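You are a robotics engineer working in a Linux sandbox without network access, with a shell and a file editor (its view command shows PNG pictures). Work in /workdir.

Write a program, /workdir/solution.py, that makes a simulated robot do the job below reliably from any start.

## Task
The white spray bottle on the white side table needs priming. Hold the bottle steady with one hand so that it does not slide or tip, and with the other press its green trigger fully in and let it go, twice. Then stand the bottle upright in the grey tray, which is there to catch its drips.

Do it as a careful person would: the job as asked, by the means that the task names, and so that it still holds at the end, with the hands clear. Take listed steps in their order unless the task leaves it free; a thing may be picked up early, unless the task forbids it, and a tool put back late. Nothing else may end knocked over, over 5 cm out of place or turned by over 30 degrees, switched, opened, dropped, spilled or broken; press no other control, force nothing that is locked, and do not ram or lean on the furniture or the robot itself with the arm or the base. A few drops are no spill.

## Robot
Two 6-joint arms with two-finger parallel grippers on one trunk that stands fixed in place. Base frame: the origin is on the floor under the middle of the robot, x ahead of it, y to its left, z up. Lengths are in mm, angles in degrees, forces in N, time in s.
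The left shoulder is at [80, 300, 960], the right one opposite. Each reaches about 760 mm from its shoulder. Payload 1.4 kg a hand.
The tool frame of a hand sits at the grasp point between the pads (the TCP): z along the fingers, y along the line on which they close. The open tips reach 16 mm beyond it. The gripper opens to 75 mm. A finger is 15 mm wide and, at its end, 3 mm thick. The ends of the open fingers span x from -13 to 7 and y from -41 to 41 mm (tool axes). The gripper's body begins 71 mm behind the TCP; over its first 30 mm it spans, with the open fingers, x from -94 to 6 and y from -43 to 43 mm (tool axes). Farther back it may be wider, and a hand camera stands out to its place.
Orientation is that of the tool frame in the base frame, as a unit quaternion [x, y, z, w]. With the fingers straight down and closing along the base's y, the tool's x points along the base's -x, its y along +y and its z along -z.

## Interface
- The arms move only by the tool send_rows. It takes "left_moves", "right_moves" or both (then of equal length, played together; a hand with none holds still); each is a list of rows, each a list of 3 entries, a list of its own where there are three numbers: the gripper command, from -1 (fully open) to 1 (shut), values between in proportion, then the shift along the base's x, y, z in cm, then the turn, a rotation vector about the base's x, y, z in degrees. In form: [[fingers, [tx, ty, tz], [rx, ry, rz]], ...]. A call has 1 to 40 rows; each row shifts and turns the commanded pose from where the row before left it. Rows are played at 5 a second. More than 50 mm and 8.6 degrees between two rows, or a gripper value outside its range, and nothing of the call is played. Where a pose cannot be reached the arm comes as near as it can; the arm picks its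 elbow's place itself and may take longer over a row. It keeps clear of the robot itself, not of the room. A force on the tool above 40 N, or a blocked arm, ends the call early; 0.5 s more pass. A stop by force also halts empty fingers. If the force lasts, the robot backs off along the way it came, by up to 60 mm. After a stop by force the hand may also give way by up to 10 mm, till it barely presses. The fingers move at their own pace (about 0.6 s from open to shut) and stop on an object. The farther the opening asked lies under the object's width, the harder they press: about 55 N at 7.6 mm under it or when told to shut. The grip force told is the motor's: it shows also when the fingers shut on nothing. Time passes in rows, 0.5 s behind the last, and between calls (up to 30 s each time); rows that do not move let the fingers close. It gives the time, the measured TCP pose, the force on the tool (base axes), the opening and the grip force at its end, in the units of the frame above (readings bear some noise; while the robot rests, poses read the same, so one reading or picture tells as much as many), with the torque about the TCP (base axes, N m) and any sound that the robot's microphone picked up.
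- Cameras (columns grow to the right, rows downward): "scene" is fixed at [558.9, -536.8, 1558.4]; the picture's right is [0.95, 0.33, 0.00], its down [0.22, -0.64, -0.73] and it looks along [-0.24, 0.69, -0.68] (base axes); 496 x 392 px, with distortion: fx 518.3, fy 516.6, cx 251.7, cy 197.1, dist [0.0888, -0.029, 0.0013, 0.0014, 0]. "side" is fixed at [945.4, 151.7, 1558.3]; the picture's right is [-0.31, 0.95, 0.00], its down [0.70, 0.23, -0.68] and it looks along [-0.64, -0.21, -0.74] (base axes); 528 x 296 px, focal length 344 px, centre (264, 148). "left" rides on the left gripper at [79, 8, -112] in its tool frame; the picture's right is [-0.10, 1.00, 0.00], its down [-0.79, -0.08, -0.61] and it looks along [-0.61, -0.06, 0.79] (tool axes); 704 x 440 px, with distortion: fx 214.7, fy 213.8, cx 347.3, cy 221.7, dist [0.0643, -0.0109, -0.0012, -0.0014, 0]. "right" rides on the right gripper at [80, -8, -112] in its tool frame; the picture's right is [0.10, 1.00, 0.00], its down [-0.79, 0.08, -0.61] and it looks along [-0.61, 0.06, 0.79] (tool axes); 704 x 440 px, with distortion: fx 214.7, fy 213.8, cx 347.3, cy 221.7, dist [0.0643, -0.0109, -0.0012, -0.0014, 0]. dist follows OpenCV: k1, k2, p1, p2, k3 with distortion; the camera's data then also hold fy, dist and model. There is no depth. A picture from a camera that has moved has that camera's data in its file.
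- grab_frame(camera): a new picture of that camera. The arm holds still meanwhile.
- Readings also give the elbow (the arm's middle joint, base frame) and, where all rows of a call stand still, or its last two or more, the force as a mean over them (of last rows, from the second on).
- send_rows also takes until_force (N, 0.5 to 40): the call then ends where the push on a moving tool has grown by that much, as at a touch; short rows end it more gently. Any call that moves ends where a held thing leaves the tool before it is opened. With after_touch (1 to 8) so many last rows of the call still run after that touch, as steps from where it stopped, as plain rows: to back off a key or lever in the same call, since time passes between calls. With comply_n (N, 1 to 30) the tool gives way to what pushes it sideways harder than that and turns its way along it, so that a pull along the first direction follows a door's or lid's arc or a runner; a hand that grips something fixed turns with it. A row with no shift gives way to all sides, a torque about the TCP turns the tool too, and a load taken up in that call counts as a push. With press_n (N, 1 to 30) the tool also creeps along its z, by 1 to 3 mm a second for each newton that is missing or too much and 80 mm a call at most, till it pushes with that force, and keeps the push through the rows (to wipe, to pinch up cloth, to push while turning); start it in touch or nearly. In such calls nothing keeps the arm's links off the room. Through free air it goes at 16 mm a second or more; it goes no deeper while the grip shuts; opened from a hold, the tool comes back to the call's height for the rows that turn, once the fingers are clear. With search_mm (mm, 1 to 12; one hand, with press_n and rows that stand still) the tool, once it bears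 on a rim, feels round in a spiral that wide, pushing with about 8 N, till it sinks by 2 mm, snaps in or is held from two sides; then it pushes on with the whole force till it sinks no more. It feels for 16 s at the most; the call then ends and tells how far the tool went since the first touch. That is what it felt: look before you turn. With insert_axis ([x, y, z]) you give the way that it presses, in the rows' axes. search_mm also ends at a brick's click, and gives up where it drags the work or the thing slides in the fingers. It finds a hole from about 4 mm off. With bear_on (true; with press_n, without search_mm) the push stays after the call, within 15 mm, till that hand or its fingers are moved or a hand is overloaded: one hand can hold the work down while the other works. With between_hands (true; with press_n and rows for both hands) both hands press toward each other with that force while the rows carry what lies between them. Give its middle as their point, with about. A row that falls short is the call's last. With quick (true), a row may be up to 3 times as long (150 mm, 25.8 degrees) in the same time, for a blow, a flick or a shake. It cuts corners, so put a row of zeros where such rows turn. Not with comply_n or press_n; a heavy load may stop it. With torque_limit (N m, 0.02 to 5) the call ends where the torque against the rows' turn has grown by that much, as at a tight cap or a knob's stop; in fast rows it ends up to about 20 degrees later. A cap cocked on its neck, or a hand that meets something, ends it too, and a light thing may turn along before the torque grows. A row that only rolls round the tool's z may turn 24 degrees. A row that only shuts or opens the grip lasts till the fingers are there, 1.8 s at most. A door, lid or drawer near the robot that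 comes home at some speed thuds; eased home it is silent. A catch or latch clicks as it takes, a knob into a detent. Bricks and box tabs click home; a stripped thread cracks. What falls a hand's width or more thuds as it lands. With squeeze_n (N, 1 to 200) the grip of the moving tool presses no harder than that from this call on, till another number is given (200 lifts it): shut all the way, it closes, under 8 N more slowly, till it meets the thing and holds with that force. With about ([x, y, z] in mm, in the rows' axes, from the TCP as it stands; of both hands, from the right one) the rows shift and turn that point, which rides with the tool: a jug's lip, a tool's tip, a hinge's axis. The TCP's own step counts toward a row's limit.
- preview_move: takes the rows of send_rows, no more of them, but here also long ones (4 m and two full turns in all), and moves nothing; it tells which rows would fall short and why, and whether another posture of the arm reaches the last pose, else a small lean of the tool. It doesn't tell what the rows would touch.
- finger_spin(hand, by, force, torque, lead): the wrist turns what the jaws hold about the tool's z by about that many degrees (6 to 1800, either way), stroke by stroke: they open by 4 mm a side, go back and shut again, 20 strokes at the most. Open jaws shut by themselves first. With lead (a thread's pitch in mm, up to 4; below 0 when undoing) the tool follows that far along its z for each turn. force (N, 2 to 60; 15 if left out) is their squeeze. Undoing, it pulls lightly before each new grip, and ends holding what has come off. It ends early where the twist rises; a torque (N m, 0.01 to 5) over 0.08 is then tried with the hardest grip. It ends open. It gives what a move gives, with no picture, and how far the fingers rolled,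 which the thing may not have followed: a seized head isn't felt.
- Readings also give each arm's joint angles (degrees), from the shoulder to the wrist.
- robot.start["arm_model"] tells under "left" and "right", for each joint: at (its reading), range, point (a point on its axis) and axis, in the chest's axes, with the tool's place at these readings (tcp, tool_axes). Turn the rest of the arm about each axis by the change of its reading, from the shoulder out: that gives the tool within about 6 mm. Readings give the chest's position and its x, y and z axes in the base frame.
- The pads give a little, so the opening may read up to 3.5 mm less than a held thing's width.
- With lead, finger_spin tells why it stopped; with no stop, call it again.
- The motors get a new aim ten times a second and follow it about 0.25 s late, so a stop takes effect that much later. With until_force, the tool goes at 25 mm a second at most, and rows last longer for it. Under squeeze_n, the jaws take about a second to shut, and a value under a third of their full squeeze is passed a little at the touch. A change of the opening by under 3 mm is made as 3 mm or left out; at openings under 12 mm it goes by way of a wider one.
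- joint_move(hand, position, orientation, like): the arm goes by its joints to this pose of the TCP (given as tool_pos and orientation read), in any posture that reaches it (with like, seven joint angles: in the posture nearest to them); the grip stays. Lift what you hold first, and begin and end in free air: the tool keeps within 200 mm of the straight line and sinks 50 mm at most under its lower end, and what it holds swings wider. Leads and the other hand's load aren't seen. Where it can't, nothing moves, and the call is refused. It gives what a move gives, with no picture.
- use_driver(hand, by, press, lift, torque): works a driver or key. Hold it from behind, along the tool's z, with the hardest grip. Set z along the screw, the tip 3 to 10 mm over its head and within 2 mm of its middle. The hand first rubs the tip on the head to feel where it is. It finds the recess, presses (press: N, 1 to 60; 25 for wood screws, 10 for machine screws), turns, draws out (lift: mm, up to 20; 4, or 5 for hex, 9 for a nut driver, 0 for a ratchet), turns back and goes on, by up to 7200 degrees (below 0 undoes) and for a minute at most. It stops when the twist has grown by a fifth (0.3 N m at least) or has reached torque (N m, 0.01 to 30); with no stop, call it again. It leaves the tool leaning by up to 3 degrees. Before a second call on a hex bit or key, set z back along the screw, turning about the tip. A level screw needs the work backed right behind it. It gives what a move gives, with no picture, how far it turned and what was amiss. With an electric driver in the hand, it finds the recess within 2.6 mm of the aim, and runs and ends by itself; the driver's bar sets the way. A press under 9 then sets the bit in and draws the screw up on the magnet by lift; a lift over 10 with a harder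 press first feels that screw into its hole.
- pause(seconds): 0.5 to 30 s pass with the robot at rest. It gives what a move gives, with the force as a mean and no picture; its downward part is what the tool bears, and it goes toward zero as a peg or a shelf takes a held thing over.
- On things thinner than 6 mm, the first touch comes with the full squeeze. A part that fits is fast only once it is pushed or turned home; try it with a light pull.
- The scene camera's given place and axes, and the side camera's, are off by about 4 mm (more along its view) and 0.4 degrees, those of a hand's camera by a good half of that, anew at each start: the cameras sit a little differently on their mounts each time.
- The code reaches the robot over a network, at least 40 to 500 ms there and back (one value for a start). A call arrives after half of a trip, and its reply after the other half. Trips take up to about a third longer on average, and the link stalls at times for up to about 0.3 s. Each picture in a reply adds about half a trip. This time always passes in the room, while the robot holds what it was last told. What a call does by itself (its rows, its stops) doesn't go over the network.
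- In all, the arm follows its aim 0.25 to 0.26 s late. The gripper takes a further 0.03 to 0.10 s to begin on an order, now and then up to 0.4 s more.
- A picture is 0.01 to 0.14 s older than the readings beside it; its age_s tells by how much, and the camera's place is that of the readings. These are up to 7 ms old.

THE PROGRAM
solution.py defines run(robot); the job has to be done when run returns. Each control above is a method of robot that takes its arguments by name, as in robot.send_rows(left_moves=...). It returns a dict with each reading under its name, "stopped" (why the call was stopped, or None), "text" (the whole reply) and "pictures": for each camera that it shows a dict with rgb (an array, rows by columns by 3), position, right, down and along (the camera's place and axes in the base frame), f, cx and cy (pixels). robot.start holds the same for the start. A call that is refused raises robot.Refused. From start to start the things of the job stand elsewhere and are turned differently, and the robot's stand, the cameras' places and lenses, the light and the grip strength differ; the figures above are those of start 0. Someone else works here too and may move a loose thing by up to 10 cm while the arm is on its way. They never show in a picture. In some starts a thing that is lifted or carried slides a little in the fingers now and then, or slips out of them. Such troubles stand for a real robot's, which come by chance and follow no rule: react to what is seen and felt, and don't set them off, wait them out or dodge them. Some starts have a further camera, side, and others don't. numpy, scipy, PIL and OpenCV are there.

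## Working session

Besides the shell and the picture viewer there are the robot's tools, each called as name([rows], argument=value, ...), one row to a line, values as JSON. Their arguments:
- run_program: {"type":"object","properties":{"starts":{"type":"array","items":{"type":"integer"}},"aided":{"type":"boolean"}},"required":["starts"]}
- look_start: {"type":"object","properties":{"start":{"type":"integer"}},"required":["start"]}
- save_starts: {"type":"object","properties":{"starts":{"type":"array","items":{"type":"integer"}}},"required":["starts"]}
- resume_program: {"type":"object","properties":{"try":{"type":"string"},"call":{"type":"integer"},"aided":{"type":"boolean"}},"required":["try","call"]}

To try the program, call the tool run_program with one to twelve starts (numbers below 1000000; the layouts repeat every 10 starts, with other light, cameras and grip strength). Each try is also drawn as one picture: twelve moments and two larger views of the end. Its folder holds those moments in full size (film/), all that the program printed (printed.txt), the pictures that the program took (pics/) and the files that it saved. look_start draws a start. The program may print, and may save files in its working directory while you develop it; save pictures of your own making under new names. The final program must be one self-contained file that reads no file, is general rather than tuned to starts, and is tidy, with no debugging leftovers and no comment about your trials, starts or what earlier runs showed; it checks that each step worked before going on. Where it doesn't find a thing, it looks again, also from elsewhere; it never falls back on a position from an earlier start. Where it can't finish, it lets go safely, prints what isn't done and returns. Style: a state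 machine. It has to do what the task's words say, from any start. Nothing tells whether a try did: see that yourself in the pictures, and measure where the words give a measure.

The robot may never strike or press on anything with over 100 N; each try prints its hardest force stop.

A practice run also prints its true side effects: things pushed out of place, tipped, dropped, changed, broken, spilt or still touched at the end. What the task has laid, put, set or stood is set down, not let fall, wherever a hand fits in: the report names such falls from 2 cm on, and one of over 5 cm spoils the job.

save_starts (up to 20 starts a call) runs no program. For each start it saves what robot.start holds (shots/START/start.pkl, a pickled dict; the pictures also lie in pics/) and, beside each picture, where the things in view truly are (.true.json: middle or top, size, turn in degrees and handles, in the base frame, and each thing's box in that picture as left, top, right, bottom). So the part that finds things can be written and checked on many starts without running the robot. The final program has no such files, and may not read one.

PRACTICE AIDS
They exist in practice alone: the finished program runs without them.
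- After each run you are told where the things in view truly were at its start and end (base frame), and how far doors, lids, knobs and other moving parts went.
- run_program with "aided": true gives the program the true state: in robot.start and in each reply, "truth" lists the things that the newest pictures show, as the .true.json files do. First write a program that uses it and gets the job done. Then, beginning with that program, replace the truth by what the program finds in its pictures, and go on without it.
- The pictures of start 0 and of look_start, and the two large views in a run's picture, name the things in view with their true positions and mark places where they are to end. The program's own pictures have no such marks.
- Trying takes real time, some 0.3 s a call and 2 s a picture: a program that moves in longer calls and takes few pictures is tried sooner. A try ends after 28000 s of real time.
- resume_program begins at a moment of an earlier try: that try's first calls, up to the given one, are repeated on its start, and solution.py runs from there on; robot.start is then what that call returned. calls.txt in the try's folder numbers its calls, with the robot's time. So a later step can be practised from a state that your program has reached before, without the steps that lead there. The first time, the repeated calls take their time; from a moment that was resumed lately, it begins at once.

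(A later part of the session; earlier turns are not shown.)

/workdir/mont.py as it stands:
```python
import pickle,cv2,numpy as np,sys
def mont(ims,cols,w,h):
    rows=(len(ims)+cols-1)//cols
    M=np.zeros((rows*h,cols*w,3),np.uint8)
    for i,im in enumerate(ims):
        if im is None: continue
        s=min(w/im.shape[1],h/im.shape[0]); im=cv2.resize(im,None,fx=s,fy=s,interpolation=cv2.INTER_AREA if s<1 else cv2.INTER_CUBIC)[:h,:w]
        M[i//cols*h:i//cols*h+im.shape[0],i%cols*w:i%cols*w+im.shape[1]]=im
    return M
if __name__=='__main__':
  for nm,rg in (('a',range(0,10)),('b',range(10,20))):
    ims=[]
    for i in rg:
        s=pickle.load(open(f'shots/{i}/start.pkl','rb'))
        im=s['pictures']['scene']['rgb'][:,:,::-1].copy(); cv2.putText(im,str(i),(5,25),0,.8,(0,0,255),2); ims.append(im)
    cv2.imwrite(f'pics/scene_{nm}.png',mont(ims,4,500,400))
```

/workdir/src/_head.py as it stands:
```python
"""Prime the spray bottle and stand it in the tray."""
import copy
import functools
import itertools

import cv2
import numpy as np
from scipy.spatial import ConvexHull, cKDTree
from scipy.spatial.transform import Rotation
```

```bash
cd /workdir && cat src/d_vision.py src/e_find.py
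```

```text
# ---------------------------------------------------------------- vision

FIXED_CAMERA_DOUBT = np.array([5.0, 5.0, 5.0, 0.4, 0.4, 0.4])
HAND_DOUBT = np.array([10.0, 10.0, 12.0, 3.0, 3.0, 3.0])
STANDING = np.array([60.0, 60.0, 1.0, 0.1, 0.1, 25.0])  # freedom of a thing that stands
LOOSE = np.array([30.0, 30.0, 30.0, 8.0, 8.0, 12.0])    # freedom of a thing that is carried
PINNED = np.full(6, 0.01)


def sample(image, uv):
    """Interpolated image values at pixel places of any shape; 0 outside the picture."""
    uv = np.asarray(uv, np.float32)
    rows = uv.reshape(-1, uv.shape[-2], 2)
    values = np.concatenate([cv2.remap(image, rows[i:i + 30000], None, cv2.INTER_LINEAR)
                             for i in range(0, len(rows), 30000)])
    return values.reshape(uv.shape[:-1] + image.shape[2:])


def greenness(rgb):
    return (rgb[..., 1] - np.maximum(rgb[..., 0], rgb[..., 2])) / (rgb.sum(-1) + 30)


def paint(mask, uv, value):
    cv2.fillConvexPoly(mask, np.round(cv2.convexHull(uv.astype(np.float32)) * 16).astype(np.int32),
                       value, shift=4)


def grown(mask, pixels):
    return cv2.dilate(mask, np.ones((2 * pixels + 1, 2 * pixels + 1), np.uint8))


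class Thing:
    """A shape, where it is believed to be, and how freely a fit may move it."""

    def __init__(self, shape, T, doubt=STANDING):
        self.shape, self.T, self.doubt = shape, T, doubt


class View:
    """A picture. Its camera truly is at error @ read; a fit estimates that error."""

    def __init__(self, name, picture, readings):
        self.name, self.readings = name, readings
        self.image = cv2.GaussianBlur(picture["rgb"].astype(np.float32), (0, 0), 0.6)
        self.size = np.array(self.image.shape[1::-1])
        self.green = np.clip((greenness(self.image) - 0.015) / 0.1, 0, 1)
        self.light = self.image.mean(-1)
        self.focal = np.array([picture["f"], picture.get("fy", picture["f"])])
        self.centre = np.array([picture["cx"], picture["cy"]])
        self.dist = np.array(picture.get("dist", np.zeros(5)), float)
        axes = np.array([picture["right"], picture["down"], picture["along"]], float).T
        self.read = pose(Rotation.from_matrix(axes).as_matrix(), picture["position"])
        self.error = np.eye(4)
        self.hidden = np.zeros(self.light.shape, np.uint8)
        self.pivot, self.doubt = self.read[:3, 3], FIXED_CAMERA_DOUBT
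        if name in HANDS:
            self.tool = read_tool(readings, name)
            self.pivot, self.doubt = self.tool[:3, 3], HAND_DOUBT
            self.settle_on_fingers()

    @property
    def T(self):
        return self.error @ self.read

    def pixels(self, points):
        """Pixel places of points in the camera's frame."""
        z = np.maximum(points[..., 2], 5.0)
        x, y = points[..., 0] / z, points[..., 1] / z
        k1, k2, p1, p2, k3 = self.dist
        r2 = np.minimum(x * x + y * y, 4.5)
        gain = 1 + r2 * (k1 + r2 * (k2 + r2 * k3))
        return np.stack([x * gain + 2 * p1 * x * y + p2 * (r2 + 2 * x * x),
                         y * gain + 2 * p2 * x * y + p1 * (r2 + 2 * y * y)], -1) * self.focal + self.centre

    def project(self, points):
        return self.pixels(apply(inv(self.T), points))

    def on_plane(self, uv, height):
        """Where the rays through these pixels meet a level plane."""
        K = np.array([[self.focal[0], 0, self.centre[0]], [0, self.focal[1], self.centre[1]], [0, 0, 1]])
        xy = cv2.undistortPoints(np.asarray(uv, float).reshape(-1, 1, 2), K, self.dist)[:, 0]
        rays = np.c_[xy, np.ones(len(xy))] @ self.T[:3, :3].T
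        reach = (height - self.T[2, 3]) / np.where(abs(rays[:, 2]) < 1e-6, 1e-6, rays[:, 2])
        return self.T[:3, 3] + rays * np.where(reach > 0, reach, 1e6)[:, None]

    def settle_on_fingers(self):
        """Correct the hand camera's mount by where its own fingers show."""
        pieces = finger_pieces(self.readings[self.name + "_grip_width"])
        fingers = Thing(Shape([(p, DARK) for p in pieces], seen_above=-32), self.tool, PINNED)
        doubt, self.doubt = self.doubt, np.array([1.5, 1.5, 1.5, 0.2, 0.2, 0.2])
        fit([self], [fingers], (5, 4, 3, 2))
        self.read, self.error, self.doubt = self.T, np.eye(4), doubt

    def hide_robot(self, point, offsets):
        """Mark the pixels where an arm, off its readings by these twists, may cover point."""
        self.hidden = np.zeros_like(self.hidden)
        far = norm(point - self.T[:3, 3]) + 30
        for hand in HANDS:
            *links, tool = link_frames(hand, read_joints(self.readings, hand))
            pieces = finger_pieces(self.readings[hand + "_grip_width"])
            if hand == self.name:
                pieces = [apply(self.error @ self.tool, p) for p in pieces + PALM_PIECES[:2]]
            else:
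                pieces = [apply(twist(offsets[hand], tool[:3, 3]) @ tool, p) for p in pieces + PALM_PIECES]
                pieces += [apply(T, p) for T, group in zip(links, LINK_PIECES) for p in group]
            mask = np.zeros_like(self.hidden)
            for corners in pieces:
                seen = apply(inv(self.T), corners)
                if seen[:, 2].min() > 15 and (hand == self.name or norm(seen.mean(0)) < far):
                    paint(mask, self.pixels(seen), 1)
            self.hidden |= grown(mask, 2 if hand == self.name else 4)

    def behind(self, *things):
        """A copy of this view in which these things hide what lies behind them."""
        view = copy.copy(self)
        for thing in things:
            mask = np.zeros_like(self.hidden)
            for corners, _ in thing.shape.pieces:
                paint(mask, self.project(apply(thing.T, corners)), 1)
            view.hidden = view.hidden | grown(mask, 4)
        return view

    def shows(self, uv):
        """Which of these pixel places lie in the picture, uncovered."""
        inside = ((uv > 4) & (uv < self.size - 5)).all(-1)
        u, v = np.moveaxis(np.clip(np.round(uv), 0, self.size - 1).astype(int), -1, 0)
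        return inside & (self.hidden[v, u] == 0)


class Outline:
    """The visible edges of a thing in a view: base-frame points, pixel normals and kinds."""

    def __init__(self, view, thing, spacing=3.0):
        to_camera = inv(view.T) @ thing.T
        colours = np.zeros_like(view.hidden)
        edges = []
        for corners, colour in sorted(thing.shape.pieces,
                                      key=lambda p: -norm(apply(to_camera, p[0].mean(0)))):
            seen = apply(to_camera, corners)
            if seen[:, 2].min() > 10:
                uv = view.pixels(seen)
                paint(colours, uv, colour)
                hull = corners[cv2.convexHull(uv.astype(np.float32), returnPoints=False)[:, 0]]
                edges.append(np.c_[hull, np.roll(hull, -1, 0), np.full(len(hull), colour)])
        eye = inv(to_camera)[:3, 3]
        for a, b, normal, away in thing.shape.prints:
            if normal @ (eye - a) > 0.3 * norm(eye - a):
                edges.append([np.r_[a, b, 0] if np.cross(b - a, away) @ normal > 0 else np.r_[b, a, 0]])
        edges = np.concatenate(edges + [np.zeros((1, 7))])
        steps = view.pixels(apply(to_camera, edges[:, 3:6])) - view.pixels(apply(to_camera, edges[:, :3]))
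        lengths = np.clip(norm(steps, axis=1), 1e-6, 600)
        ends = np.cumsum(lengths)
        along = np.arange(spacing / 2, ends[-1], spacing)
        k = np.searchsorted(ends, along)
        t = ((ends[k] - along) / lengths[k])[:, None]
        local, kind = edges[k, :3] * t + edges[k, 3:6] * (1 - t), edges[k, 6]
        uv = view.pixels(apply(to_camera, local))
        normals = steps[k, ::-1] * [1, -1] / norm(steps[k], axis=1)[:, None]
        inner, outer = (colours[tuple(np.clip(np.round(uv + d * normals), 0, view.size - 1).astype(int).T[::-1])]
                        for d in (-1.5, 2.0))
        keep = np.where(kind == 0, (inner == WHITE) & (outer == WHITE), (inner == kind) & (outer != kind))
        keep &= view.shows(uv) & (local[:, 2] > thing.shape.seen_above)
        self.view, self.local, self.uv = view, local[keep], uv[keep]
        self.points = apply(thing.T, self.local)
        self.normals = np.where((outer == GREEN)[:, None], -normals, normals)[keep]
        self.kind = np.where((kind == 0) | (outer == GREEN), GREEN, kind)[keep]

    def __len__(self):
        return len(self.kind)

    def evidence(self, uv, gap=2.0):
        """How much the picture looks like these edges, were they at uv: about 1 each if so."""
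        view, inside, outside = self.view, uv - gap * self.normals, uv + gap * self.normals
        green_in, green_out = sample(view.green, inside), sample(view.green, outside)
        light_in, light_out = sample(view.light, inside), sample(view.light, outside)
        contrast = (light_out - light_in) / (np.maximum(light_in, light_out) + 10)
        white = np.clip(abs(contrast) / 0.2, 0, 1) * np.clip((light_in - 45) / 40, 0, 1) * (1 - green_out)
        dark = np.clip(contrast / 0.25, -1, 1)
        return np.select([self.kind == GREEN, self.kind == WHITE], [green_in - green_out, white], dark) \
            * view.shows(uv)

    def score(self, motions, gap=2.0, white=0.3):
        """Summed evidence for each rigid motion of the thing."""
        if not len(self):
            return np.zeros(len(motions))
        M = inv(self.view.T) @ motions
        weights = np.where(self.kind == WHITE, white, 1.0)
        return np.concatenate([
            self.evidence(self.view.pixels(self.points @ part[:, :3, :3].transpose(0, 2, 1)
                                           + part[:, None, :3, 3]), gap) @ weights
            for part in np.array_split(M, len(M) * len(self) // 200000 + 1)])

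    def only(self, which):
        part = copy.copy(self)
        for field in ("local", "uv", "points", "normals", "kind"):
            setattr(part, field, getattr(self, field)[which])
        return part

    def find(self, reach):
        """Per point: how far along its normal the matching edge lies (px), and a weight."""
        steps = np.arange(-reach - 1, reach + 1.1, 0.5)
        uv = self.uv + steps[:, None, None] * self.normals
        colours = sample(self.view.image, uv)
        slope = norm(colours[2:] - colours[:-2], axis=-1)
        peak = (slope[1:-1] >= slope[:-2]) & (slope[1:-1] >= slope[2:])
        match = np.clip(self.evidence(uv[2:-2]) * 1.5, 0, 1) * np.clip(slope[1:-1] / 12, 0, 1) * peak
        best = np.argmax(match * slope[1:-1] ** 0.4 * np.exp(-0.5 * (steps[2:-2, None] / reach) ** 2), 0)
        each = np.arange(len(self))
        before, at, after = slope[best, each], slope[best + 1, each], slope[best + 2, each]
        fine = 0.25 * np.clip((after - before) / np.maximum(2 * at - before - after, 1e-3), -1, 1)
        return steps[best + 2] + fine, match[best, each] * np.where(self.kind == WHITE, 0.5, 1.0)


def departure(T, prior, pivot):
    """The twist about pivot that carries prior to T."""
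    D = T @ inv(prior)
    return np.r_[apply(D, pivot) - pivot, rotvec(D[:3, :3])]


def fit(views, things, reaches, priors=None):
    """Move things and cameras, each within its doubt, till the outlines lie on the pictures' edges.

    A thing may hide those listed after it."""
    priors = priors or [thing.T for thing in things] + [view.error for view in views]
    stiffness = np.concatenate([item.doubt for item in things + views]) ** -2.0
    for reach in reaches:
        states = [thing.T for thing in things] + [view.error for view in views]
        pivots = [thing.T[:3, 3] for thing in things] + [view.pivot for view in views]
        A = np.diag(stiffness)
        b = -stiffness * np.concatenate([departure(*x) for x in zip(states, priors, pivots)])
        for (i, thing), (j, view) in itertools.product(enumerate(things), enumerate(views, len(things))):
            outline = Outline(view.behind(*things[:i]), thing)
            if len(outline) < 4:
                continue
            offset, weight = outline.find(reach)
            weight = 0.5 * weight / (1 + (offset / (0.3 * reach)) ** 2)
            slopes = np.stack([((view.project(outline.points + 0.1 * axis) - outline.uv)
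                                * outline.normals).sum(1) / 0.1 for axis in np.eye(3)], 1)
            J = np.zeros((len(outline), len(b)))
            for k, sign in ((i, 1), (j, -1)):
                J[:, 6 * k:6 * k + 6] = sign * np.c_[slopes, np.radians(np.cross(outline.points - pivots[k], slopes))]
            A += J.T @ (J * weight[:, None])
            b += J.T @ (weight * offset)
        moves = [twist(x, pivot) for x, pivot in zip(np.linalg.solve(A, b).reshape(-1, 6), pivots)]
        for thing, move in zip(things, moves):
            thing.T = move @ thing.T
        for view, move in zip(views, moves[len(things):]):
            view.error = move @ view.error


# ---------------------------------------------------------------- finding things

COLLAR = np.array([0.0, 0.0, 225.0])
TABLE_X, TABLE_Y = np.arange(230.0, 900, 8), np.arange(-520.0, 520, 8)


def steps_to(limit, step):
    return step * np.arange(-round(limit / step), round(limit / step) + 1)


def align(view, thing, spread, thorough=True):
    """Move a camera by about spread mm at most, so that the thing's outline suits its picture.

    Returns the evidence for the thing."""
    anchor = apply(thing.T, COLLAR * (thing.shape is not tray_shape()))
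    distance = norm(anchor - view.T[:3, 3])
    gap = max(1.5, 3 * view.focal[0] / distance)
    outline = Outline(view, thing, spacing=1.5 * gap)
    first = outline.only(outline.kind != WHITE)
    if len(first) < 6:
        return 0.0
    if thorough and np.sum(first.local[:, 2] > 190) > 20:
        first = outline.only(outline.local[:, 2] > 190)
    every = len(first) // 70 + 1
    along = (anchor - view.T[:3, 3]) / distance
    across = np.cross(along, UP) / norm(np.cross(along, UP))
    sideways = steps_to(spread, 1.3 * gap * distance / view.focal[0])
    shifts = box(sideways, sideways, steps_to(0.7 * spread * thorough, 0.08 * distance))
    motions = np.tile(np.eye(4), (len(shifts), 1, 1))
    motions[:, :3, 3] = shifts @ [across, np.cross(along, across), along]
    scores = every * first.only(slice(0, None, every)).score(motions, gap)
    scores *= np.exp(-0.15 * (norm(shifts, axis=1) / spread) ** 2)
    if thorough:
        turns = np.array([twist(np.r_[0, 0, 0, turn], anchor)
                          for turn in box(steps_to(4.5, 1.5), steps_to(4.5, 1.5), [0])])
        motions = (motions[np.argsort(scores)[-8:], None] @ turns).reshape(-1, 4, 4)
        every = len(outline) // 200 + 1
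        scores = every * outline.only(slice(0, None, every)).score(motions, gap)
    view.error = inv(motions[np.argmax(scores)]) @ view.error
    return scores.max()


def table_grid(height):
    return box(TABLE_X, TABLE_Y, [TABLE_TOP + height]).reshape(len(TABLE_X), len(TABLE_Y), 3)


def colour_votes(view, mask, heights):
    """For each place on the table: how near the mask is to where these heights above it show."""
    nearest = cv2.distanceTransform((~mask).astype(np.uint8), cv2.DIST_L2, 3)
    votes = 1.0
    for points in map(table_grid, heights):
        uv, distance = view.project(points), norm(points - view.T[:3, 3], axis=-1)
        miss = sample(nearest, uv) * distance / view.focal[0] / (8 + np.radians(view.doubt[3]) * distance)
        votes = votes * np.where(view.shows(uv), 0.05 + 1 / (1 + miss ** 2), 0.25)
    return votes


def bottle_votes(view):
    return colour_votes(view, view.green > 0.5, (COLLAR[2] - 5, 60))


def stamp_votes(view):
    red, green, blue = np.moveaxis(view.image, -1, 0)
    return colour_votes(view, (red - blue > 0.13 * (red + blue) + 6) & (red > green), (15, 60))


def tray_votes(view):
    """For each place on the table: how much darker it is than the white top on most sides of it."""
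    uv = view.project(table_grid(TRAY_HEIGHT / 2))
    seen = view.shows(uv).astype(np.float32)
    light = sample(view.light, uv) * seen
    light = np.clip(light / (np.percentile(light, 90) + 1), 0, 1)
    share = cv2.blur(seen, (11, 11))
    middle = cv2.blur(light, (11, 11)) / np.maximum(share, 0.1)
    padded = np.pad(np.where(seen, light, 0.7), 13)
    ring = np.round(oval(0, 12.5, 12.5, count=16)[:, :2]).astype(int)
    around = np.sort([np.roll(padded, step, (0, 1))[13:-13, 13:-13] for step in ring], 0)[3]
    return np.clip(around - middle, 0, 0.3) * share ** 2


def best_places(votes, count):
    """The peaks of a vote over the table, the highest first."""
    votes = cv2.GaussianBlur(votes, (0, 0), 1)
    places = []
    for _ in range(count):
        i, j = np.unravel_index(np.argmax(votes), votes.shape)
        places.append(np.array([TABLE_X[i], TABLE_Y[j], TABLE_TOP]))
        votes[np.hypot(TABLE_X[:, None] - TABLE_X[i], TABLE_Y - TABLE_Y[j]) < 70] = 0
    return places


def agreement(view, thing):
    """How many points of the outline the picture confirms, and how many there are."""
    outline = Outline(view, thing)
    if len(outline) < 4:
        return np.zeros(2)
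    offset, weight = outline.find(2.5)
    worth = np.where(outline.kind == WHITE, 0.25, 1.0)
    return np.array([worth @ ((abs(offset) < 1.3) & (weight > 0.2)), worth.sum()])


def merit(counts, shape):
    return counts[0] - 0.75 * shape.share * counts[1]


def convincing(counts, shape):
    return counts[0] >= max(10, shape.share * counts[1])


def names(views):
    return [view.name for view in views]


def lock_on(view, thing, spreads):
    """A copy of the view, its camera moved to where the picture suits the thing best."""
    trials = []
    for spread in spreads:
        trial, pinned = copy.copy(view), Thing(thing.shape, thing.T, PINNED)
        if spread:
            align(trial, pinned, spread)
        trial.doubt = np.maximum(view.doubt, [spread] * 3 + [spread / 12] * 3)
        fit([trial], [pinned], (6, 4, 3, 2.5), [thing.T, view.error])
        trial.doubt = view.doubt
        trials.append((agreement(trial, thing), trial))
    return max(trials, key=lambda trial: merit(trial[0], thing.shape))


def locate(views, thing, spreads):
    """Correct a thing's pose by the views that show it near there. Returns those views."""
    locks = [(view, *lock_on(view, thing, spreads)) for view in views]
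    locks = [(view, locked) for view, counts, locked in locks if convincing(counts, thing.shape)]
    kept = [locked for _, locked in locks]
    if kept:
        fit(kept, [thing], (5, 4, 3, 2.5, 2.5), [thing.T] + [view.error for view, _ in locks])
    return kept


def search(views, shape, places, yaws):
    """Seek a standing thing near these places. Returns it and the views that show it, or None."""
    best, found = 0.0, None
    for place in places:
        scores = np.array([sum(align(copy.copy(view), Thing(shape, pose(rz(yaw), place)), 48, False)
                               for view in views) for yaw in yaws])
        peaks = np.flatnonzero((scores >= np.roll(scores, 1)) & (scores >= np.roll(scores, -1)))
        for k in sorted(peaks, key=lambda k: -scores[k])[:3]:
            thing = Thing(shape, pose(rz(yaws[k]), place))
            if not locate(views, thing, [48]):
                continue
            kept = locate(views, thing, [0, 32])
            unconfirmed = [view for view in views if view.name not in names(kept)]
            counts = sum(agreement(view, thing) for view in kept + unconfirmed)
            if kept and counts[0] > 35 and merit(counts, shape) > best:
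                best, found = merit(counts, shape), (thing, kept)
        if found and len(found[1]) > len(views) / 2 and best > 50:
            break
    return found


def find_bottle(views):
    places = best_places(sum(map(bottle_votes, views)), 4)
    return search(views, bottle_shape(), places, np.arange(0, 360, 20))


def find_tray(views):
    places = best_places(sum(map(tray_votes, views)), 4)
    return search(views, tray_shape(), places, np.arange(0, 180, 12))


def find_stamp(views):
    votes = sum(map(stamp_votes, views))
    return best_places(votes, 1)[0] if votes.max() > 0.45 * len(views) else None


def trigger_angle(view, bottle):
    """How far the picture shows the trigger pressed, or None where it doesn't show it well."""
    angles = np.arange(0, TRIGGER_TRAVEL + 1, 2.0)
    scores = []
    for angle in angles:
        outline = Outline(view, Thing(bottle_shape(angle), bottle.T), spacing=1.5)
        trigger = outline.only((outline.local[:, 0] > 20) & (abs(outline.local[:, 2] - 215) < 20))
        scores.append(trigger.evidence(trigger.uv[None], 1.5).sum() / max(len(trigger), 25) if len(trigger) else 0)
    return angles[np.argmax(scores)] if max(scores) > 0.3 else None
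```

```bash
cd /workdir && cat src/f_rig.py src/g_plan.py; cat dev/base.py; cat dev/p1.py
```

```text
# ---------------------------------------------------------------- moving

JOINT_STIFFNESS = np.array([80.0, 80.0, 80.0, 10.0, 10.0, 10.0])  # N m / rad
BOTTLE_WEIGHT = 7.3
BOTTLE_MASS_CENTRE = np.array([0.0, 0.0, 85.0])


class Setback(Exception):
    """A step didn't work."""


def between(A, B, mm, degrees=None):
    """Poses on the straight way from A to B, both included, at most so far apart."""
    shift, turn = B[:3, 3] - A[:3, 3], rotvec(B[:3, :3] @ A[:3, :3].T)
    count = int(max(norm(shift) / mm, norm(turn) / (degrees or min(7.0, mm / 3)))) + 1
    return [pose(rot(turn * t) @ A[:3, :3], A[:3, 3] + shift * t) for t in np.linspace(0, 1, count + 1)]


def refined(poses, mm, degrees=None):
    return poses[:1] + [T for A, B in zip(poses, poses[1:]) for T in between(A, B, mm, degrees)[1:]]


def apart(A, B):
    """The distance and the angle between two poses."""
    return norm(A[:3, 3] - B[:3, 3]), norm(rotvec(A[:3, :3] @ B[:3, :3].T))


def backed(T, by):
    return T @ pose(p=(0, 0, -by))


def sag(hand, q, centre):
    """Degrees by which each joint gives way to a newton of weight at centre (tool frame)."""
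    heights = np.array([apply(link_frames(hand, q + 0.1 * nudge)[3], centre)[2]
                        for nudge in np.r_[np.zeros((1, 6)), np.eye(6)]])
    levers = (heights[1:] - heights[0]) / np.radians(0.1) / 1000
    return -np.degrees(levers / JOINT_STIFFNESS)


def command_for(hand, T, weight, centre):
    """The pose to command so that the soft arm, bearing this weight, comes to rest at T."""
    q = joints_for(hand, T)
    return T if q is None or not weight else link_frames(hand, q - weight * sag(hand, q, centre))[3]


class Rig:
    """The robot, with what is known of where its hands truly are and of what they bear."""

    def __init__(self, robot):
        self.robot, self.readings = robot, robot.start
        self.fixed_cameras = [name for name in robot.start["pictures"] if name not in HANDS]
        self.opening = dict.fromkeys(HANDS, FULL_OPENING)
        self.offset = {hand: np.zeros(6) for hand in HANDS}  # twist about the TCP, from read to true
        self.load = dict.fromkeys(HANDS, 0.0)
        self.load_centre = np.zeros(3)

    def read(self, hand):
        return read_tool(self.readings, hand)

    def tool(self, hand):
        T = self.read(hand)
        return twist(self.offset[hand], T[:3, 3]) @ T

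    def to_read(self, hand, T):
        """What the readings will say when the tool truly is at T."""
        return twist(-self.offset[hand], T[:3, 3]) @ T

    def width(self, hand):
        return self.readings[hand + "_grip_width"]

    def squeeze(self, hand):
        return self.readings[hand + "_finger_force"]

    def skin(self, hand):
        return arm_skin(hand, read_joints(self.readings, hand), self.width(hand)) + self.offset[hand][:3]

    def play(self, hand, path, load=None, rest=0, **options):
        """Lead a hand along poses that begin where it is, going over to a new load on the way."""
        loads = np.linspace(self.load[hand], self.load[hand] if load is None else load, len(path))
        aims = refined([command_for(hand, self.to_read(hand, T), weight, self.load_centre)
                        for T, weight in zip(path, loads)], 45, 8)
        grip = float(np.clip(1 - 2 * self.opening[hand] / FULL_OPENING, -1, 1))
        rows = [[grip, ((B[:3, 3] - A[:3, 3]) / 10).tolist(), rotvec(B[:3, :3] @ A[:3, :3].T).tolist()]
                for A, B in zip(aims, aims[1:])] + [[grip, [0, 0, 0], [0, 0, 0]]] * rest
        self.load[hand] = loads[-1]
        for i in range(0, len(rows), 40):
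            self.readings = self.robot.send_rows(**{hand + "_moves": rows[i:i + 40]}, **options)
            if self.readings["stopped"]:
                raise Setback(f"the {hand} arm stopped: {self.readings['stopped']}")

    def line(self, hand, T, mm=15.0, **options):
        self.play(hand, between(self.tool(hand), T, mm), **options)

    def settle(self, hand, T, within=2.0, mm=8.0, tries=3):
        """Go straight to T, and make up for what the soft arm falls short by."""
        for _ in range(tries):
            distance, angle = apart(self.tool(hand), T)
            if distance < within and angle < within:
                break
            self.line(hand, T, mm)

    def grip(self, hand, opening, rest=2, **options):
        self.opening[hand] = opening
        self.play(hand, [self.tool(hand)], rest=rest, **options)

    def look(self, cameras, point):
        views = []
        for name in cameras:
            view = View(name, self.robot.grab_frame(camera=name)["pictures"][name], self.readings)
            if name in HANDS:
                view.error = twist(self.offset[name], view.pivot)
            view.hide_robot(point, self.offset)
            views.append(view)
        return views

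    def learn(self, views):
        """Take from fitted views how far the hands are off their readings."""
        for view in views:
            if view.name in HANDS:
                self.offset[view.name] = departure(view.error, np.eye(4), view.pivot)
# ---------------------------------------------------------------- planning

LOOKOUTS = [{"left": pose(aim(-40, 42), (340, 230, 1160)), "right": pose(aim(35, 36), (330, -290, 1150))},
            {"left": pose(aim(-55, 58), (350, 320, 1210)), "right": pose(aim(55, 55), (350, -330, 1210))},
            {"left": pose(aim(-20, 55), (330, 170, 1230)), "right": pose(aim(15, 55), (330, -170, 1230))}]
CARRY_HEIGHT = 42.0
STAMP_SKIN = skin([rod(50, 0, 85, 12)], 12.0)


class Grasp:
    """A tool pose in the bottle's frame. Its ease is what error in place it puts up with (mm)."""

    def __init__(self, azimuth, pitch, target, short, opening, ease, width=30):
        self.T = pose(aim(azimuth, pitch), np.array(target, float) - short * rz(azimuth)[:, 0])
        self.opening, self.ease, self.width = opening, ease, width


def side_grasps(x, opening):
    """Fingers from either side, one before the neck and one behind it, under the head."""
    return [Grasp(side * azimuth, pitch, (x, 0, 196), 0.4 * pitch - 2 + abs(azimuth - 95) * x / 300, opening,
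                  5.4 + 0.18 * min(azimuth - 90, 12) - 0.12 * pitch)
            for side in (1, -1) for azimuth in (80, 90, 100, 110) for pitch in (0, 7, 14, 20)]


HOLDS = ([Grasp(0, pitch, (0, 0, 117 - 2 * pitch), 22, FULL_OPENING, 9, 56) for pitch in (15, 20, 25, 30)]
         + [Grasp(azimuth, pitch, (10, 0, 260), 0, 66.0, 5, 22) for azimuth in (0, 180) for pitch in (20, 30, 45)])
TRIGGER_PINCHES = side_grasps(14.5, FULL_OPENING)
NECK_GRASPS = (side_grasps(0, 50.0)
               + [Grasp(0, pitch, (0, 0, 200), 2, 66.0, 9) for pitch in (0, 10, 20, 30)]
               + [Grasp(180, pitch, (0, 0, 204), 5 + 0.6 * pitch, 66.0, 7 - 0.3 * pitch) for pitch in (0, 8)])


def standoff(hand, T):
    """A pose from which to look before going in to T, and the joints' room on that way."""
    low = T[2, 3] < TABLE_TOP + 150
    options = [shifted(backed(T, back), (up + 25 * low) * UP) for back, up in ((135, 20), (110, 50), (85, 85))]
    rooms = [joint_room(hand, option) for option in options]
    k = np.argmax(np.minimum(rooms, 10))
    return options[k], min(rooms[k] + 4, joint_room(hand, T, backed(T, 75)))


def worth(grasp, room):
    """How good a way of taking the bottle is; above 0 where it can be done."""
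    return min(grasp.ease, 7, (room - 6) / 2.5) + 0.1 * grasp.ease + min(room, 30) / 30 if room > 6 else 0.0


class Obstacles:
    """The table top and the surfaces of what an arm has to keep clear of."""

    def __init__(self, *skins):
        self.tree = cKDTree(np.concatenate(skins))

    def clearance(self, points):
        return min(self.tree.query(points, distance_upper_bound=60)[0].min(), points[:, 2].min() - TABLE_TOP, 60)

    def of_arm(self, hand, T, opening):
        q = joints_for(hand, T)
        return -1.0 if q is None else self.clearance(arm_skin(hand, q, opening))


def joint_line(hand, q0, q1, mm):
    """Joint angles on the straight way between two postures, the hand about so far apart."""
    count = int(np.abs(q1 - q0) @ np.radians([450, 450, 400, 250, 200, 120]) / mm) + 1
    return list(np.linspace(q0, q1, count + 1))


def route(hand, start, goal, opening, obstacles):
    """Tool poses on a free way between two poses, or None."""
    def clearance(q):
        return obstacles.clearance(arm_skin(hand, q, opening))

    def free(qa, qb):
        line = joint_line(hand, qa, qb, 45)
        return all(clearance(line[k]) >= margin for k in rng.permutation(len(line)))

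    q0, q1, rng = joints_for(hand, start), joints_for(hand, goal), np.random.default_rng(0)
    if q0 is None or q1 is None:
        return None
    margin = min(40, clearance(q0) - 3, clearance(q1) - 3)
    detours = rng.normal(0, [12, 20, 20, 20, 20, 15], (150, 6))
    for detour in [np.zeros(6)] + sorted(detours, key=norm):
        via = np.clip((q0 + q1) / 2 + detour, JOINT_LOW + 5, JOINT_HIGH - 5)
        if clearance(via) >= margin and free(q0, via) and free(via, q1):
            return [link_frames(hand, q)[3]
                    for q in joint_line(hand, q0, via, 40) + joint_line(hand, via, q1, 40)[1:]]
    return None


@functools.cache
def gap_between(hold, pinch):
    return cKDTree(apply(hold.T, hand_skin(hold.width))).query(
        apply(pinch.T, hand_skin(75)), distance_upper_bound=30)[0].min()


def priming_ways(B):
    """(worth, holder, hold, pinch) for a bottle standing at B, the best first."""
    def rated(hand, grasps):
        worths = [worth(grasp, standoff(hand, B @ grasp.T)[1]) for grasp in grasps]
        return [(value, grasp) for value, grasp in zip(worths, grasps) if value > 0]

    ways = [(min(a, b, gap_between(hold, pinch) - 8) + 0.3 * (a + b), holder, hold, pinch) for holder in HANDS
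            for (a, hold), (b, pinch) in itertools.product(rated(holder, HOLDS),
                                                           rated(other(holder), TRIGGER_PINCHES))
            if gap_between(hold, pinch) > 10]
    return sorted(ways, key=lambda way: -way[0])


CARRIERS = list(itertools.product(HANDS, NECK_GRASPS))


def carrying_worth(hand, grasp, B):
    """How well this hand can lift the bottle from B or set it down there."""
    T = B @ grasp.T
    if joint_room(hand, T) < 6:
        return 0.0
    centre = apply(inv(grasp.T), BOTTLE_MASS_CENTRE)
    laden = command_for(hand, shifted(T, CARRY_HEIGHT * UP), BOTTLE_WEIGHT, centre)
    return worth(grasp, min(standoff(hand, T)[1], joint_room(hand, laden) + 2))


def carrying_worths(poses):
    return np.array([[carrying_worth(hand, grasp, B) for hand, grasp in CARRIERS] for B in poses])


def tray_poses(tray):
    """Ways to stand the bottle in the tray, and what each loses for being askew."""
    turns = [(half + askew, abs(askew) / 10) for half in (0, 180) for askew in (0, 8, -8, 16, -16)]
    return [tray @ pose(rz(turn), TRAY_FLOOR * UP) for turn, _ in turns], np.array([loss for _, loss in turns])


def first_moves(B, stops, goals, losses):
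    """(carrier, grasp, where to set down) for getting from B to a goal, the best first.

    Where no grasp does for the whole way, it leads over one or two of the stops."""
    here, there = carrying_worths([B]), carrying_worths(goals) - losses[:, None]
    places, values = list(goals), np.minimum(here, there)
    if values.max() < 3:
        at_stops = carrying_worths(stops)
        onward = np.minimum(at_stops, there.max(0)).max(1)
        hops = np.minimum(at_stops[:, None], at_stops).max(2)
        onward = np.maximum(onward, 0.4 * np.minimum(hops, onward).max(1))
        effort = np.array([1 / (1 + apart(B, stop)[0] / 1000 + apart(B, stop)[1] / 600) for stop in stops])
        places += stops
        values = np.r_[values, 0.45 * np.minimum(np.minimum(here, at_stops), onward[:, None]) * effort[:, None]]
    order = np.argsort(-values, axis=None)[:60]
    return [(*CARRIERS[k], places[i]) for i, k in zip(*np.unravel_index(order, values.shape)) if values[i, k] > 0]


def vantage(hand, point, obstacles, in_the_way):
    """Poses from which a hand's camera sees well what stands at point, the best first."""
    target, options = point + 100 * UP, []
    for azimuth, pitch, distance in itertools.product(range(-90, 91, 15), (38, 50, 62), (330, 400, 480)):
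        eye = target - distance * aim(azimuth, pitch - 11)[:, 2]
        T = pose(aim(azimuth, pitch), eye) @ pose(p=(-80, 0, 112))
        if joint_room(hand, T) > 8:
            sight = np.concatenate([np.linspace(eye, point + height * UP, 12) for height in (20, 120)])
            unblocked = in_the_way.query(sight)[0].min()
            options.append((min(unblocked, 70) - distance / 8 - abs(pitch - 48) / 2, T))
    options.sort(key=lambda option: -option[0])
    return (T for _, T in options if obstacles.of_arm(hand, T, FULL_OPENING) > 50)
import sys,json,pickle,time,glob,os; sys.path.insert(0,'/workdir')
from mont import mont
for _f in ['/workdir/src/_head.py']+sorted(glob.glob('/workdir/src/[a-z]_*.py')): exec(compile(open(_f).read(),_f,'exec'))
np.set_printoptions(precision=1,suppress=True,linewidth=190)
def thing(tr,n,key='centre'): return [t for t in tr if t['name']==n and key in t][0]
def true_bottle(tr):
    b=thing(tr,'spray bottle');R=rz(b['yaw']+180)
    return pose(R,np.array(b['centre'])+R@[-2.3,0,-135])
def true_tray(tr):
    b=thing(tr,'housing tray');return pose(rz(b['yaw']),np.array(b['centre'])-[0,0,14])
def start_truth(i): return sum([json.load(open(f))['things'] for f in glob.glob(f'/workdir/shots/{i}/pics/*.true.json')],[])
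def draw(view,things,S=3,flip=True,pad=12,full=False):
    os_=[Outline(view.behind(*things[:i]),t) for i,t in enumerate(things)];os_=[o for o in os_ if len(o)]
    q=np.concatenate([o.uv for o in os_]) if os_ and not full else np.array([[0,0],view.size])
    lo=np.maximum(q.min(0)-pad,0).astype(int);hi=(q.max(0)+pad).astype(int)
    im=view.image[lo[1]:hi[1],lo[0]:hi[0],::-1].astype(np.uint8).copy()
    h=view.hidden[lo[1]:hi[1],lo[0]:hi[0]];im[(h>0)&(cv2.erode(h,np.ones((3,3),np.uint8))==0)]=(255,80,0)
    im=cv2.resize(im,None,fx=S,fy=S,interpolation=cv2.INTER_CUBIC)
    for o in os_:
        off,w=o.find(2.5)
        for u,ok in zip((o.uv-lo+.5)*S-.5,(abs(off)<1.3)&(w>.2)): cv2.circle(im,tuple(np.round(u).astype(int)),max(1,S//2),(0,0,255) if ok else (0,255,255),-1)
    return im[::-1,::-1].copy() if flip and view.name in HANDS else im
Z={h:np.zeros(6) for h in HANDS}
exec(open('/workdir/dev/base.py').read())
def desc(g): return f'az{yaw_of(g.T@pose(ry(-90))):.0f} p{np.degrees(np.arcsin(-g.T[2,2])):.0f}'
print(len(arm_skin('left',np.zeros(6),75)))
for i in range(10):
    B=true_bottle(start_truth(i));Tr=true_tray(start_truth(i));t=time.time()
    w=priming_ways(B);v,H,hold,pinch=w[0]
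    a=arm_skin(H,joints_for(H,B@hold.T),hold.width);P=other(H)
    cl=min(Obstacles(a).of_arm(P,backed(B@pinch.T,d),75) for d in(0,20,40))
    stops=[pose(rz(y),B[:3,3]) for y in range(0,360,15)]
    m=first_moves(B,stops,*tray_poses(Tr));h,g,D=m[0]
    print(i,round(v,1),H,desc(hold),hold.width,round(standoff(H,B@hold.T)[1]),desc(pinch),round(standoff(P,B@pinch.T)[1]),round(cl),'| carry',h,desc(g),D[:3,3],round(wrap(yaw_of(D)-yaw_of(Tr),180)),round(carrying_worth(h,g,B),1),round(carrying_worth(h,g,D),1),round(time.time()-t,1))
```

```bash
cd /workdir && cat dev/exp_common.py dev/e5.py dev/e6.py dev/f1.py dev/f3.py dev/mk.sh; cat mont.py; ls runs runs/007_start0; cat runs/007_start0/printed.txt | head -80
```

```text
import pickle
np.set_printoptions(precision=1,suppress=True,linewidth=190)
def thing(tr,n,key='centre'): return [t for t in tr if t['name']==n and key in t][0]
def true_bottle(tr):
    b=thing(tr,'spray bottle');R=rz(b['yaw']+180)
    return pose(R,np.array(b['centre'])+R@[-2.3,0,-135])
LOG=[]
def joints(g,h,B):
    a=joints_for(h,g.read(h));b=joints_for(h,B);n=2
    while True:
        Ts=[link_frames(h,a+(b-a)*t)[3] for t in np.linspace(0,1,n)]
        if all(len(between(A,C,35,7))==2 for A,C in zip(Ts,Ts[1:])): break
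        n+=1
    s=g.play({h:Ts})
    if s: print('STOP',s)
def snap(g,h,B,tag=''):
    r=g.robot.grab_frame(camera=h)
    LOG.append(dict(tag=tag,cam=h,pic=r['pictures'][h],truth=r.get('truth'),r={k:v for k,v in g.readings.items() if k not in('pictures','text')}))
    v=View(h,r['pictures'][h],g.readings)
    if h in HANDS: v.error=twist(g.offset[h],v.pivot)
    v.hide_robot(apply(B,COLLAR),g.offset)
    return v
def see(g,h,B,spread=30,tag=''):
    v=snap(g,h,B,tag);th=Thing(bottle_shape(),B.copy(),PINNED);e0=v.error
    align(v,th,spread);fit([v],[th],priors=[B,e0]);a,b=evidence_for([v],[th])[0,0]
    print('see',h,tag,departure(v.error,np.eye(4),v.pivot),int(a),int(b))
    if a>.55*b: g.learn([v])
def tell(g,tag,B0):
    tr=g.readings['truth'];b=thing(tr,'spray bottle')
    print(tag,'trig',thing(tr,'spray bottle trigger')['now'],'d',(true_bottle(tr)-B0)[:3,3],'tilt',b['tilt'],'yaw',b['yaw'],
      *[x for h in HANDS for x in (h[0],apply(inv(B0),g.tool(h)[:3,3]),g.force(h)@B0[:3,:3],g.width(h),g.readings[h+'_finger_force'])],g.readings['stopped'] or '')
def rise(g):
    S={'left':pose(aim(-40,42),[340,230,1160]),'right':pose(aim(35,36),[330,-290,1150])}
    for h in HANDS:
        g.line(h,pose(aim(0,42),[380,300 if h=='left' else -320,1150]),30);joints(g,h,S[h])
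def run(robot):
    g=Rig(robot);B=true_bottle(robot.start['truth']);psi=yaw_of(B)
    rise(g)
    back=lambda T,d:T@pose(p=[0,0,-d])
    opts=[]
    for H in HANDS:
        for a in(0,180):
            for b in(90,-90):
                G=B@back(pose(aim(a,22),[0,0,80]),14);Q=B@back(pose(aim(b,12),[14,0,200]),6)
                opts.append((min(joint_room(H,G,back(G,90)),joint_room(other(H),Q,back(Q,90))),H,G,Q))
    m,H,G,Q=max(opts,key=lambda o:o[0]);P=other(H);print(m,H)
    joints(g,H,shifted(back(G,130),[0,0,90]));see(g,H,B,40)
    g.line(H,back(G,100));see(g,H,B)
    g.line(H,back(G,65));see(g,H,B,10)
    g.line(H,back(G,30),8);see(g,H,B,10)
    g.line(H,G,6);tell(g,'at',B)
    g.grip(H,0,squeeze_n=25);tell(g,'shut',B)
    see(g,H,B,10,'held')
    B=true_bottle(g.readings['truth'])
    joints(g,P,shifted(back(Q,130),[0,0,60]));see(g,P,B,40)
    g.line(P,back(Q,90));see(g,P,B)
    g.line(P,back(Q,45));see(g,P,B,10)
    g.line(P,back(Q,25),8);see(g,P,B,10)
    g.line(P,Q,8);see(g,P,B,10);g.line(P,Q,8);tell(g,'ready',B)
    for w in(68,64,60,56,52,48,44,0,75):
        g.grip(P,w);g.play({P:[]},rest=2);snap(g,P,B,f'w{w}');tell(g,f'w{w}',B)
    for f in(4,8,12,16,22,30):
        g.grip(P,0,squeeze_n=f);g.play({P:[]},rest=3);tell(g,f'f{f}',B)
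    print([l for l in g.readings['text'].split('\n') if not l.startswith(('left','right','chest'))])
    g.grip(P,75);g.line(P,back(Q,100));tell(g,'out',B)
    for k in range(3):
        g.line(H,shifted(G,[0,0,25]),5);g.play({H:[]},rest=3);snap(g,P,B,'lift');tell(g,'lift',B);print(rotvec(inv(G)[:3,:3]@g.tool(H)[:3,:3]))
    pickle.dump(LOG,open('log.pkl','wb'))
def extra(r): return [l for l in r['text'].split('\n') if not l.startswith(('left_','right_','chest','time','right joints','left joints'))]
def run(robot):
    robot.start.setdefault('pictures',{})
    g=Rig(robot);B=true_bottle(robot.start['truth']);H='right';g.opening[H]=0
    T0=g.read(H)
    def st(tag):
        b=thing(g.readings['truth'],'spray bottle');T=g.read(H)
        print(tag,(true_bottle(g.readings['truth'])-B)[:3,3],b['tilt'],T[:3,3]-T0[:3,3],rotvec(T0[:3,:3].T@T[:3,:3]),g.force(H),read_joints(g.readings,H),g.width(H),g.readings[H+'_finger_force'],extra(g.readings))
    g.grip(H,0,squeeze_n=200);st('hard')
    for k in range(9):
        g.play({H:between(T0,shifted(T0,[0,0,12]),5)},rest=2);st(f'up{k}')
    for k in range(3):
        g.play({H:between(T0,T0@pose(ry(-4)),5)},rest=2);st(f'pitch{k}')
    g.readings=robot.pause(seconds=10);st('pause')
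exec(open('/workdir/dev/base.py').read())
for run in sorted(os.listdir('runs')):
    if not run.startswith('004'): continue
    L=pickle.load(open(f'/workdir/runs/{run}/log.pkl','rb'));tr=start_truth(int(run.split('start')[1]))
    B=true_bottle(tr);Tr=true_tray(tr);S=np.array(thing(tr,'rubber stamp')['centre'])
    allv=[View(e['cam'],e['pic'],e['r']) for e in L if e['tag']=='survey']
    for v in allv: v.hide_robot(np.array([500,0,950.]),Z)
    for use in(('scene','side','left','right'),('left','right'),('scene','right')):
        views=[v for v in allv if v.name in use];t=time.time()
        b=find_bottle(views);k={v.name:v for v in b[1]};tt=find_tray([k.get(v.name,v).behind(b[0]) for v in views])
        print(run,len(views),b and (departure(b[0].T,B,B[:3,3])[[0,1,5]],len(b[1])),
          tt and ((tt[0].T-Tr)[:2,3],round(wrap(yaw_of(tt[0].T)-yaw_of(Tr),180)),len(tt[1])),find_stamp(views) is not None,round(time.time()-t,1))
exec(open('/workdir/dev/base.py').read())
ims=[]
items=[(2,e) for e in pickle.load(open('runs/003_start2/log.pkl','rb'))[:21]]
for run in sorted(os.listdir('runs')):
    if run.startswith('004'):
        items+=[(int(run.split('start')[1]),e) for e in pickle.load(open(f'runs/{run}/log.pkl','rb')) if e['tag']!='survey']
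for k,(st,e) in enumerate(items):
    B=true_bottle(start_truth(st));t=time.time()
    v=View(e['cam'],e['pic'],e['r']);v.hide_robot(apply(B,COLLAR),Z)
    th=Thing(bottle_shape(),B.copy(),PINNED)
    align(v,th,40)
    fit([v],[th],priors=[B,np.eye(4)])
    a,b=evidence_for([v],[th])[0,0]
    print(k,st,e['cam'],e['tag'],round(norm(v.T[:3,3]-apply(B,COLLAR))),departure(v.error,np.eye(4),v.pivot),int(a),int(b),round(a/max(b,1),2),round(time.time()-t,2))
    ims.append(draw(v,[th]))
cv2.imwrite('pics/a.png',mont(ims,12,160,220))
#!/bin/bash
# usage: dev/mk.sh experiment.py
cd /workdir; cat src/_head.py src/[a-f]_*.py dev/exp_common.py "$1" > solution.py
import pickle,cv2,numpy as np,sys
def mont(ims,cols,w,h):
    rows=(len(ims)+cols-1)//cols
    M=np.zeros((rows*h,cols*w,3),np.uint8)
    for i,im in enumerate(ims):
        if im is None: continue
        s=min(w/im.shape[1],h/im.shape[0]); im=cv2.resize(im,None,fx=s,fy=s,interpolation=cv2.INTER_AREA if s<1 else cv2.INTER_CUBIC)[:h,:w]
        M[i//cols*h:i//cols*h+im.shape[0],i%cols*w:i%cols*w+im.shape[1]]=im
    return M
if __name__=='__main__':
  for nm,rg in (('a',range(0,10)),('b',range(10,20))):
    ims=[]
    for i in rg:
        s=pickle.load(open(f'shots/{i}/start.pkl','rb'))
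        im=s['pictures']['scene']['rgb'][:,:,::-1].copy(); cv2.putText(im,str(i),(5,25),0,.8,(0,0,255),2); ims.append(im)
    cv2.imwrite(f'pics/scene_{nm}.png',mont(ims,4,500,400))
runs:
002_start0
003_start2
004_start0
004_start1
004_start15
004_start18
004_start19
004_start3
004_start4
004_start6
004_start7
005_start2
006_start0
007_start0
008_start0

runs/007_start0:
calls.txt
film
film.png
log.pkl
pics
printed.txt
solution.py
11.35401578626562 right
see right  [-0.2 -2.6 -9.5 -0.4  1.2  2.1] 70 78
see right  [  4.   -1.4 -11.3  -0.1  -0.    1.9] 89 107
see right  [  4.1  -1.1 -10.2  -0.2   0.2   1.8] 74 85
see right  [ 4.4 -2.4 -8.1 -0.1  0.   1.7] 89 97
at trig -0.0 d [0. 0. 0.] tilt 0 yaw -151.0 l [102.2 340.7 344.2] [-1.5  0.  -2.2] 74.9 0.0 r [-13.4  -0.2  86.1] [-5.6 -0.1  0.4] 74.9 0.1 
shut trig -0.0 d [0. 0. 0.] tilt 0 yaw -151.0 l [102.2 340.7 344.2] [-0.5  0.2 -2. ] 74.9 0.1 r [-10.8  -0.3  88.6] [-2.8 -0.3  0.4] 55.9 21.9 
see right held [ 5.2 -1.9 -6.9 -0.6  0.8  1.6] 85 101
see left  [  3.5   4.5 -17.5   1.2   3.5   0.2] 101 105
see left  [  4.4   6.  -17.5   1.7   3.6   0.1] 94 101
see left  [  5.4   7.3 -18.6   1.8   3.4  -0.4] 126 140
see left  [  5.7   6.5 -18.8   1.9   3.3  -0.7] 98 127
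see left  [  4.7   8.6 -19.    1.3   2.9  -0.4] 92 135
ready trig -0.0 d [ 3. -4.  0.] tilt 1 yaw -152.0 l [ 15.    6.9 201.4] [-1.2 12.1  0.3] 74.9 0.1 r [-9.4 -2.6 90. ] [-3.2 -1.1  0.3] 55.9 21.7 
w68 trig -0.0 d [ 3. -3.  0.] tilt 1 yaw -152.0 l [ 15.2   6.  199.6] [-0.2  7.7 -0.1] 67.9 0.0 r [-9.5 -2.3 89.9] [-2.8 -1.6  0.1] 55.9 21.4 
w64 trig -0.0 d [ 3. -4.  0.] tilt 1 yaw -152.0 l [ 15.1   5.6 199.6] [-0.2  6.9  0.2] 63.7 0.1 r [-9.5 -2.3 89.9] [-3.  -1.4  0.2] 55.9 21.7 
w60 trig 3.3 d [ 3. -4.  0.] tilt 1 yaw -152.0 l [ 13.9   5.6 199.7] [-0.4  5.8  0.1] 61.1 7.2 r [-9.4 -2.4 89.9] [-3.2 -1.6 -0.1] 55.9 21.8 
w56 trig 10.9 d [ 3. -4.  0.] tilt 1 yaw -152.0 l [ 12.1   5.1 199.2] [-0.9  6.8  0.2] 56.9 10.4 r [-9.4 -2.5 89.9] [-2.3 -1.9 -0.1] 55.9 21.0 
w52 trig 17.6 d [ 3. -4.  0.] tilt 1 yaw -152.0 l [ 10.2   4.8 198.7] [-1.1  7.2  0. ] 53.3 13.2 r [-9.4 -2.8 90. ] [-2.8 -1.6  0. ] 55.9 21.7 
w48 trig 20.0 d [ 3.  -4.9  0. ] tilt 1 yaw -153.0 l [  9.3   4.5 198.4] [-1.2  6.2 -0.1] 51.0 25.6 r [-9.3 -3.  90. ] [-2.2 -0.7  0.5] 55.9 21.4 
w44 trig 20.0 d [ 3.  -4.9  0. ] tilt 1 yaw -153.0 l [  8.3   4.1 198.1] [-1.7  5.3 -0.1] 49.7 48.1 r [-9.4 -3.4 90.5] [-1.9 -0.7  0.2] 55.9 21.0 
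w0 trig 20.0 d [ 3.  -4.9  0. ] tilt 1 yaw -153.0 l [  8.3   4.1 198. ] [-1.8  5.2  0.2] 49.7 47.9 r [-9.3 -3.5 90.5] [-2.3 -0.9 -0. ] 55.9 21.5 
w75 trig -0.0 d [ 3.  -4.9  0. ] tilt 1 yaw -153.0 l [ 19.    5.4 198.6] [ 0.3  6.  -0.2] 74.6 0.0 r [-9.5 -3.4 90.3] [-2.2 -1.5  0.2] 55.9 21.8 
f4 trig 2.8 d [ 3.  -4.9  0. ] tilt 1 yaw -153.0 l [ 14.    4.8 198.8] [-0.7  4.6 -0. ] 61.1 7.0 r [-9.5 -3.5 90.3] [-2.2 -1.4  0. ] 55.9 22.0 
f8 trig 2.8 d [ 3.  -4.9  0. ] tilt 1 yaw -153.0 l [ 14.    4.8 198.8] [-0.6  4.7  0.1] 61.1 6.6 r [-9.5 -3.5 90.3] [-2.2 -1.2  0.1] 55.9 22.0 
f12 trig 6.1 d [ 3.  -4.9  0. ] tilt 1 yaw -153.0 l [ 12.8   4.3 198.6] [-0.2  4.4  0.6] 59.3 8.6 r [-9.5 -3.7 90.3] [-2.2 -1.3  0. ] 55.9 21.6 
f16 trig 14.7 d [ 4.  -4.9  0. ] tilt 1 yaw -153.0 l [ 10.7   4.2 198.2] [-0.7  3.7  0.6] 54.1 11.5 r [-9.5 -3.9 90.3] [-1.9 -1.2 -0.1] 55.9 21.8 
f22 trig 20.0 d [ 4.  -4.9  0. ] tilt 1 yaw -153.0 l [  9.8   4.3 198.2] [-1.2  3.6  0.7] 50.7 20.9 r [-9.4 -3.9 90.4] [-1.7 -1.2  0.4] 55.9 21.8 
f30 trig 20.0 d [ 4.  -4.9  0. ] tilt 1 yaw -153.0 l [ 10.    4.2 198.1] [-1.4  4.2  0.3] 50.4 26.7 r [-9.3 -4.  90.4] [-1.9 -1.3 -0.1] 55.9 21.8 
['time: 77.2']
out trig -0.0 d [ 2. -3.  0.] tilt 0 yaw -152.0 l [  8.1  95.6 224.3] [ 0.6 -3.9  0.6] 74.6 0.2 r [-9.6 -3.  90. ] [-2.7 -1.7  0.9] 55.9 21.7 
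lift trig -0.0 d [-10.  -7.   0.] tilt 0 yaw -151.0 l [  8.2  95.6 224.1] [ 0.5 -3.6  0.3] 74.6 0.1 r [-21.1  -0.5  91. ] [ 1.4 -0.4 -5.7] 55.9 21.5 
[ 0.4  3.3 -0.1]
lift trig -0.0 d [-12.  -7.   0.] tilt 0 yaw -151.0 l [  8.2  95.9 223.9] [ 0.5 -3.1  0.2] 74.6 0.1 r [-21.8  -0.4  91.9] [ 0.6 -0.2 -8.3] 55.9 21.8 
[ 0.4  4.1 -0.2]
lift trig -0.0 d [-13.  -5.   0.] tilt 1 yaw -150.0 l [  8.3  96.  223.8] [ 0.4 -3.   0.5] 74.6 0.1 r [-21.3   1.7  92.7] [-0.5  0.5 -6.9] 55.9 21.2 
[-0.7  4.   0.2]
```

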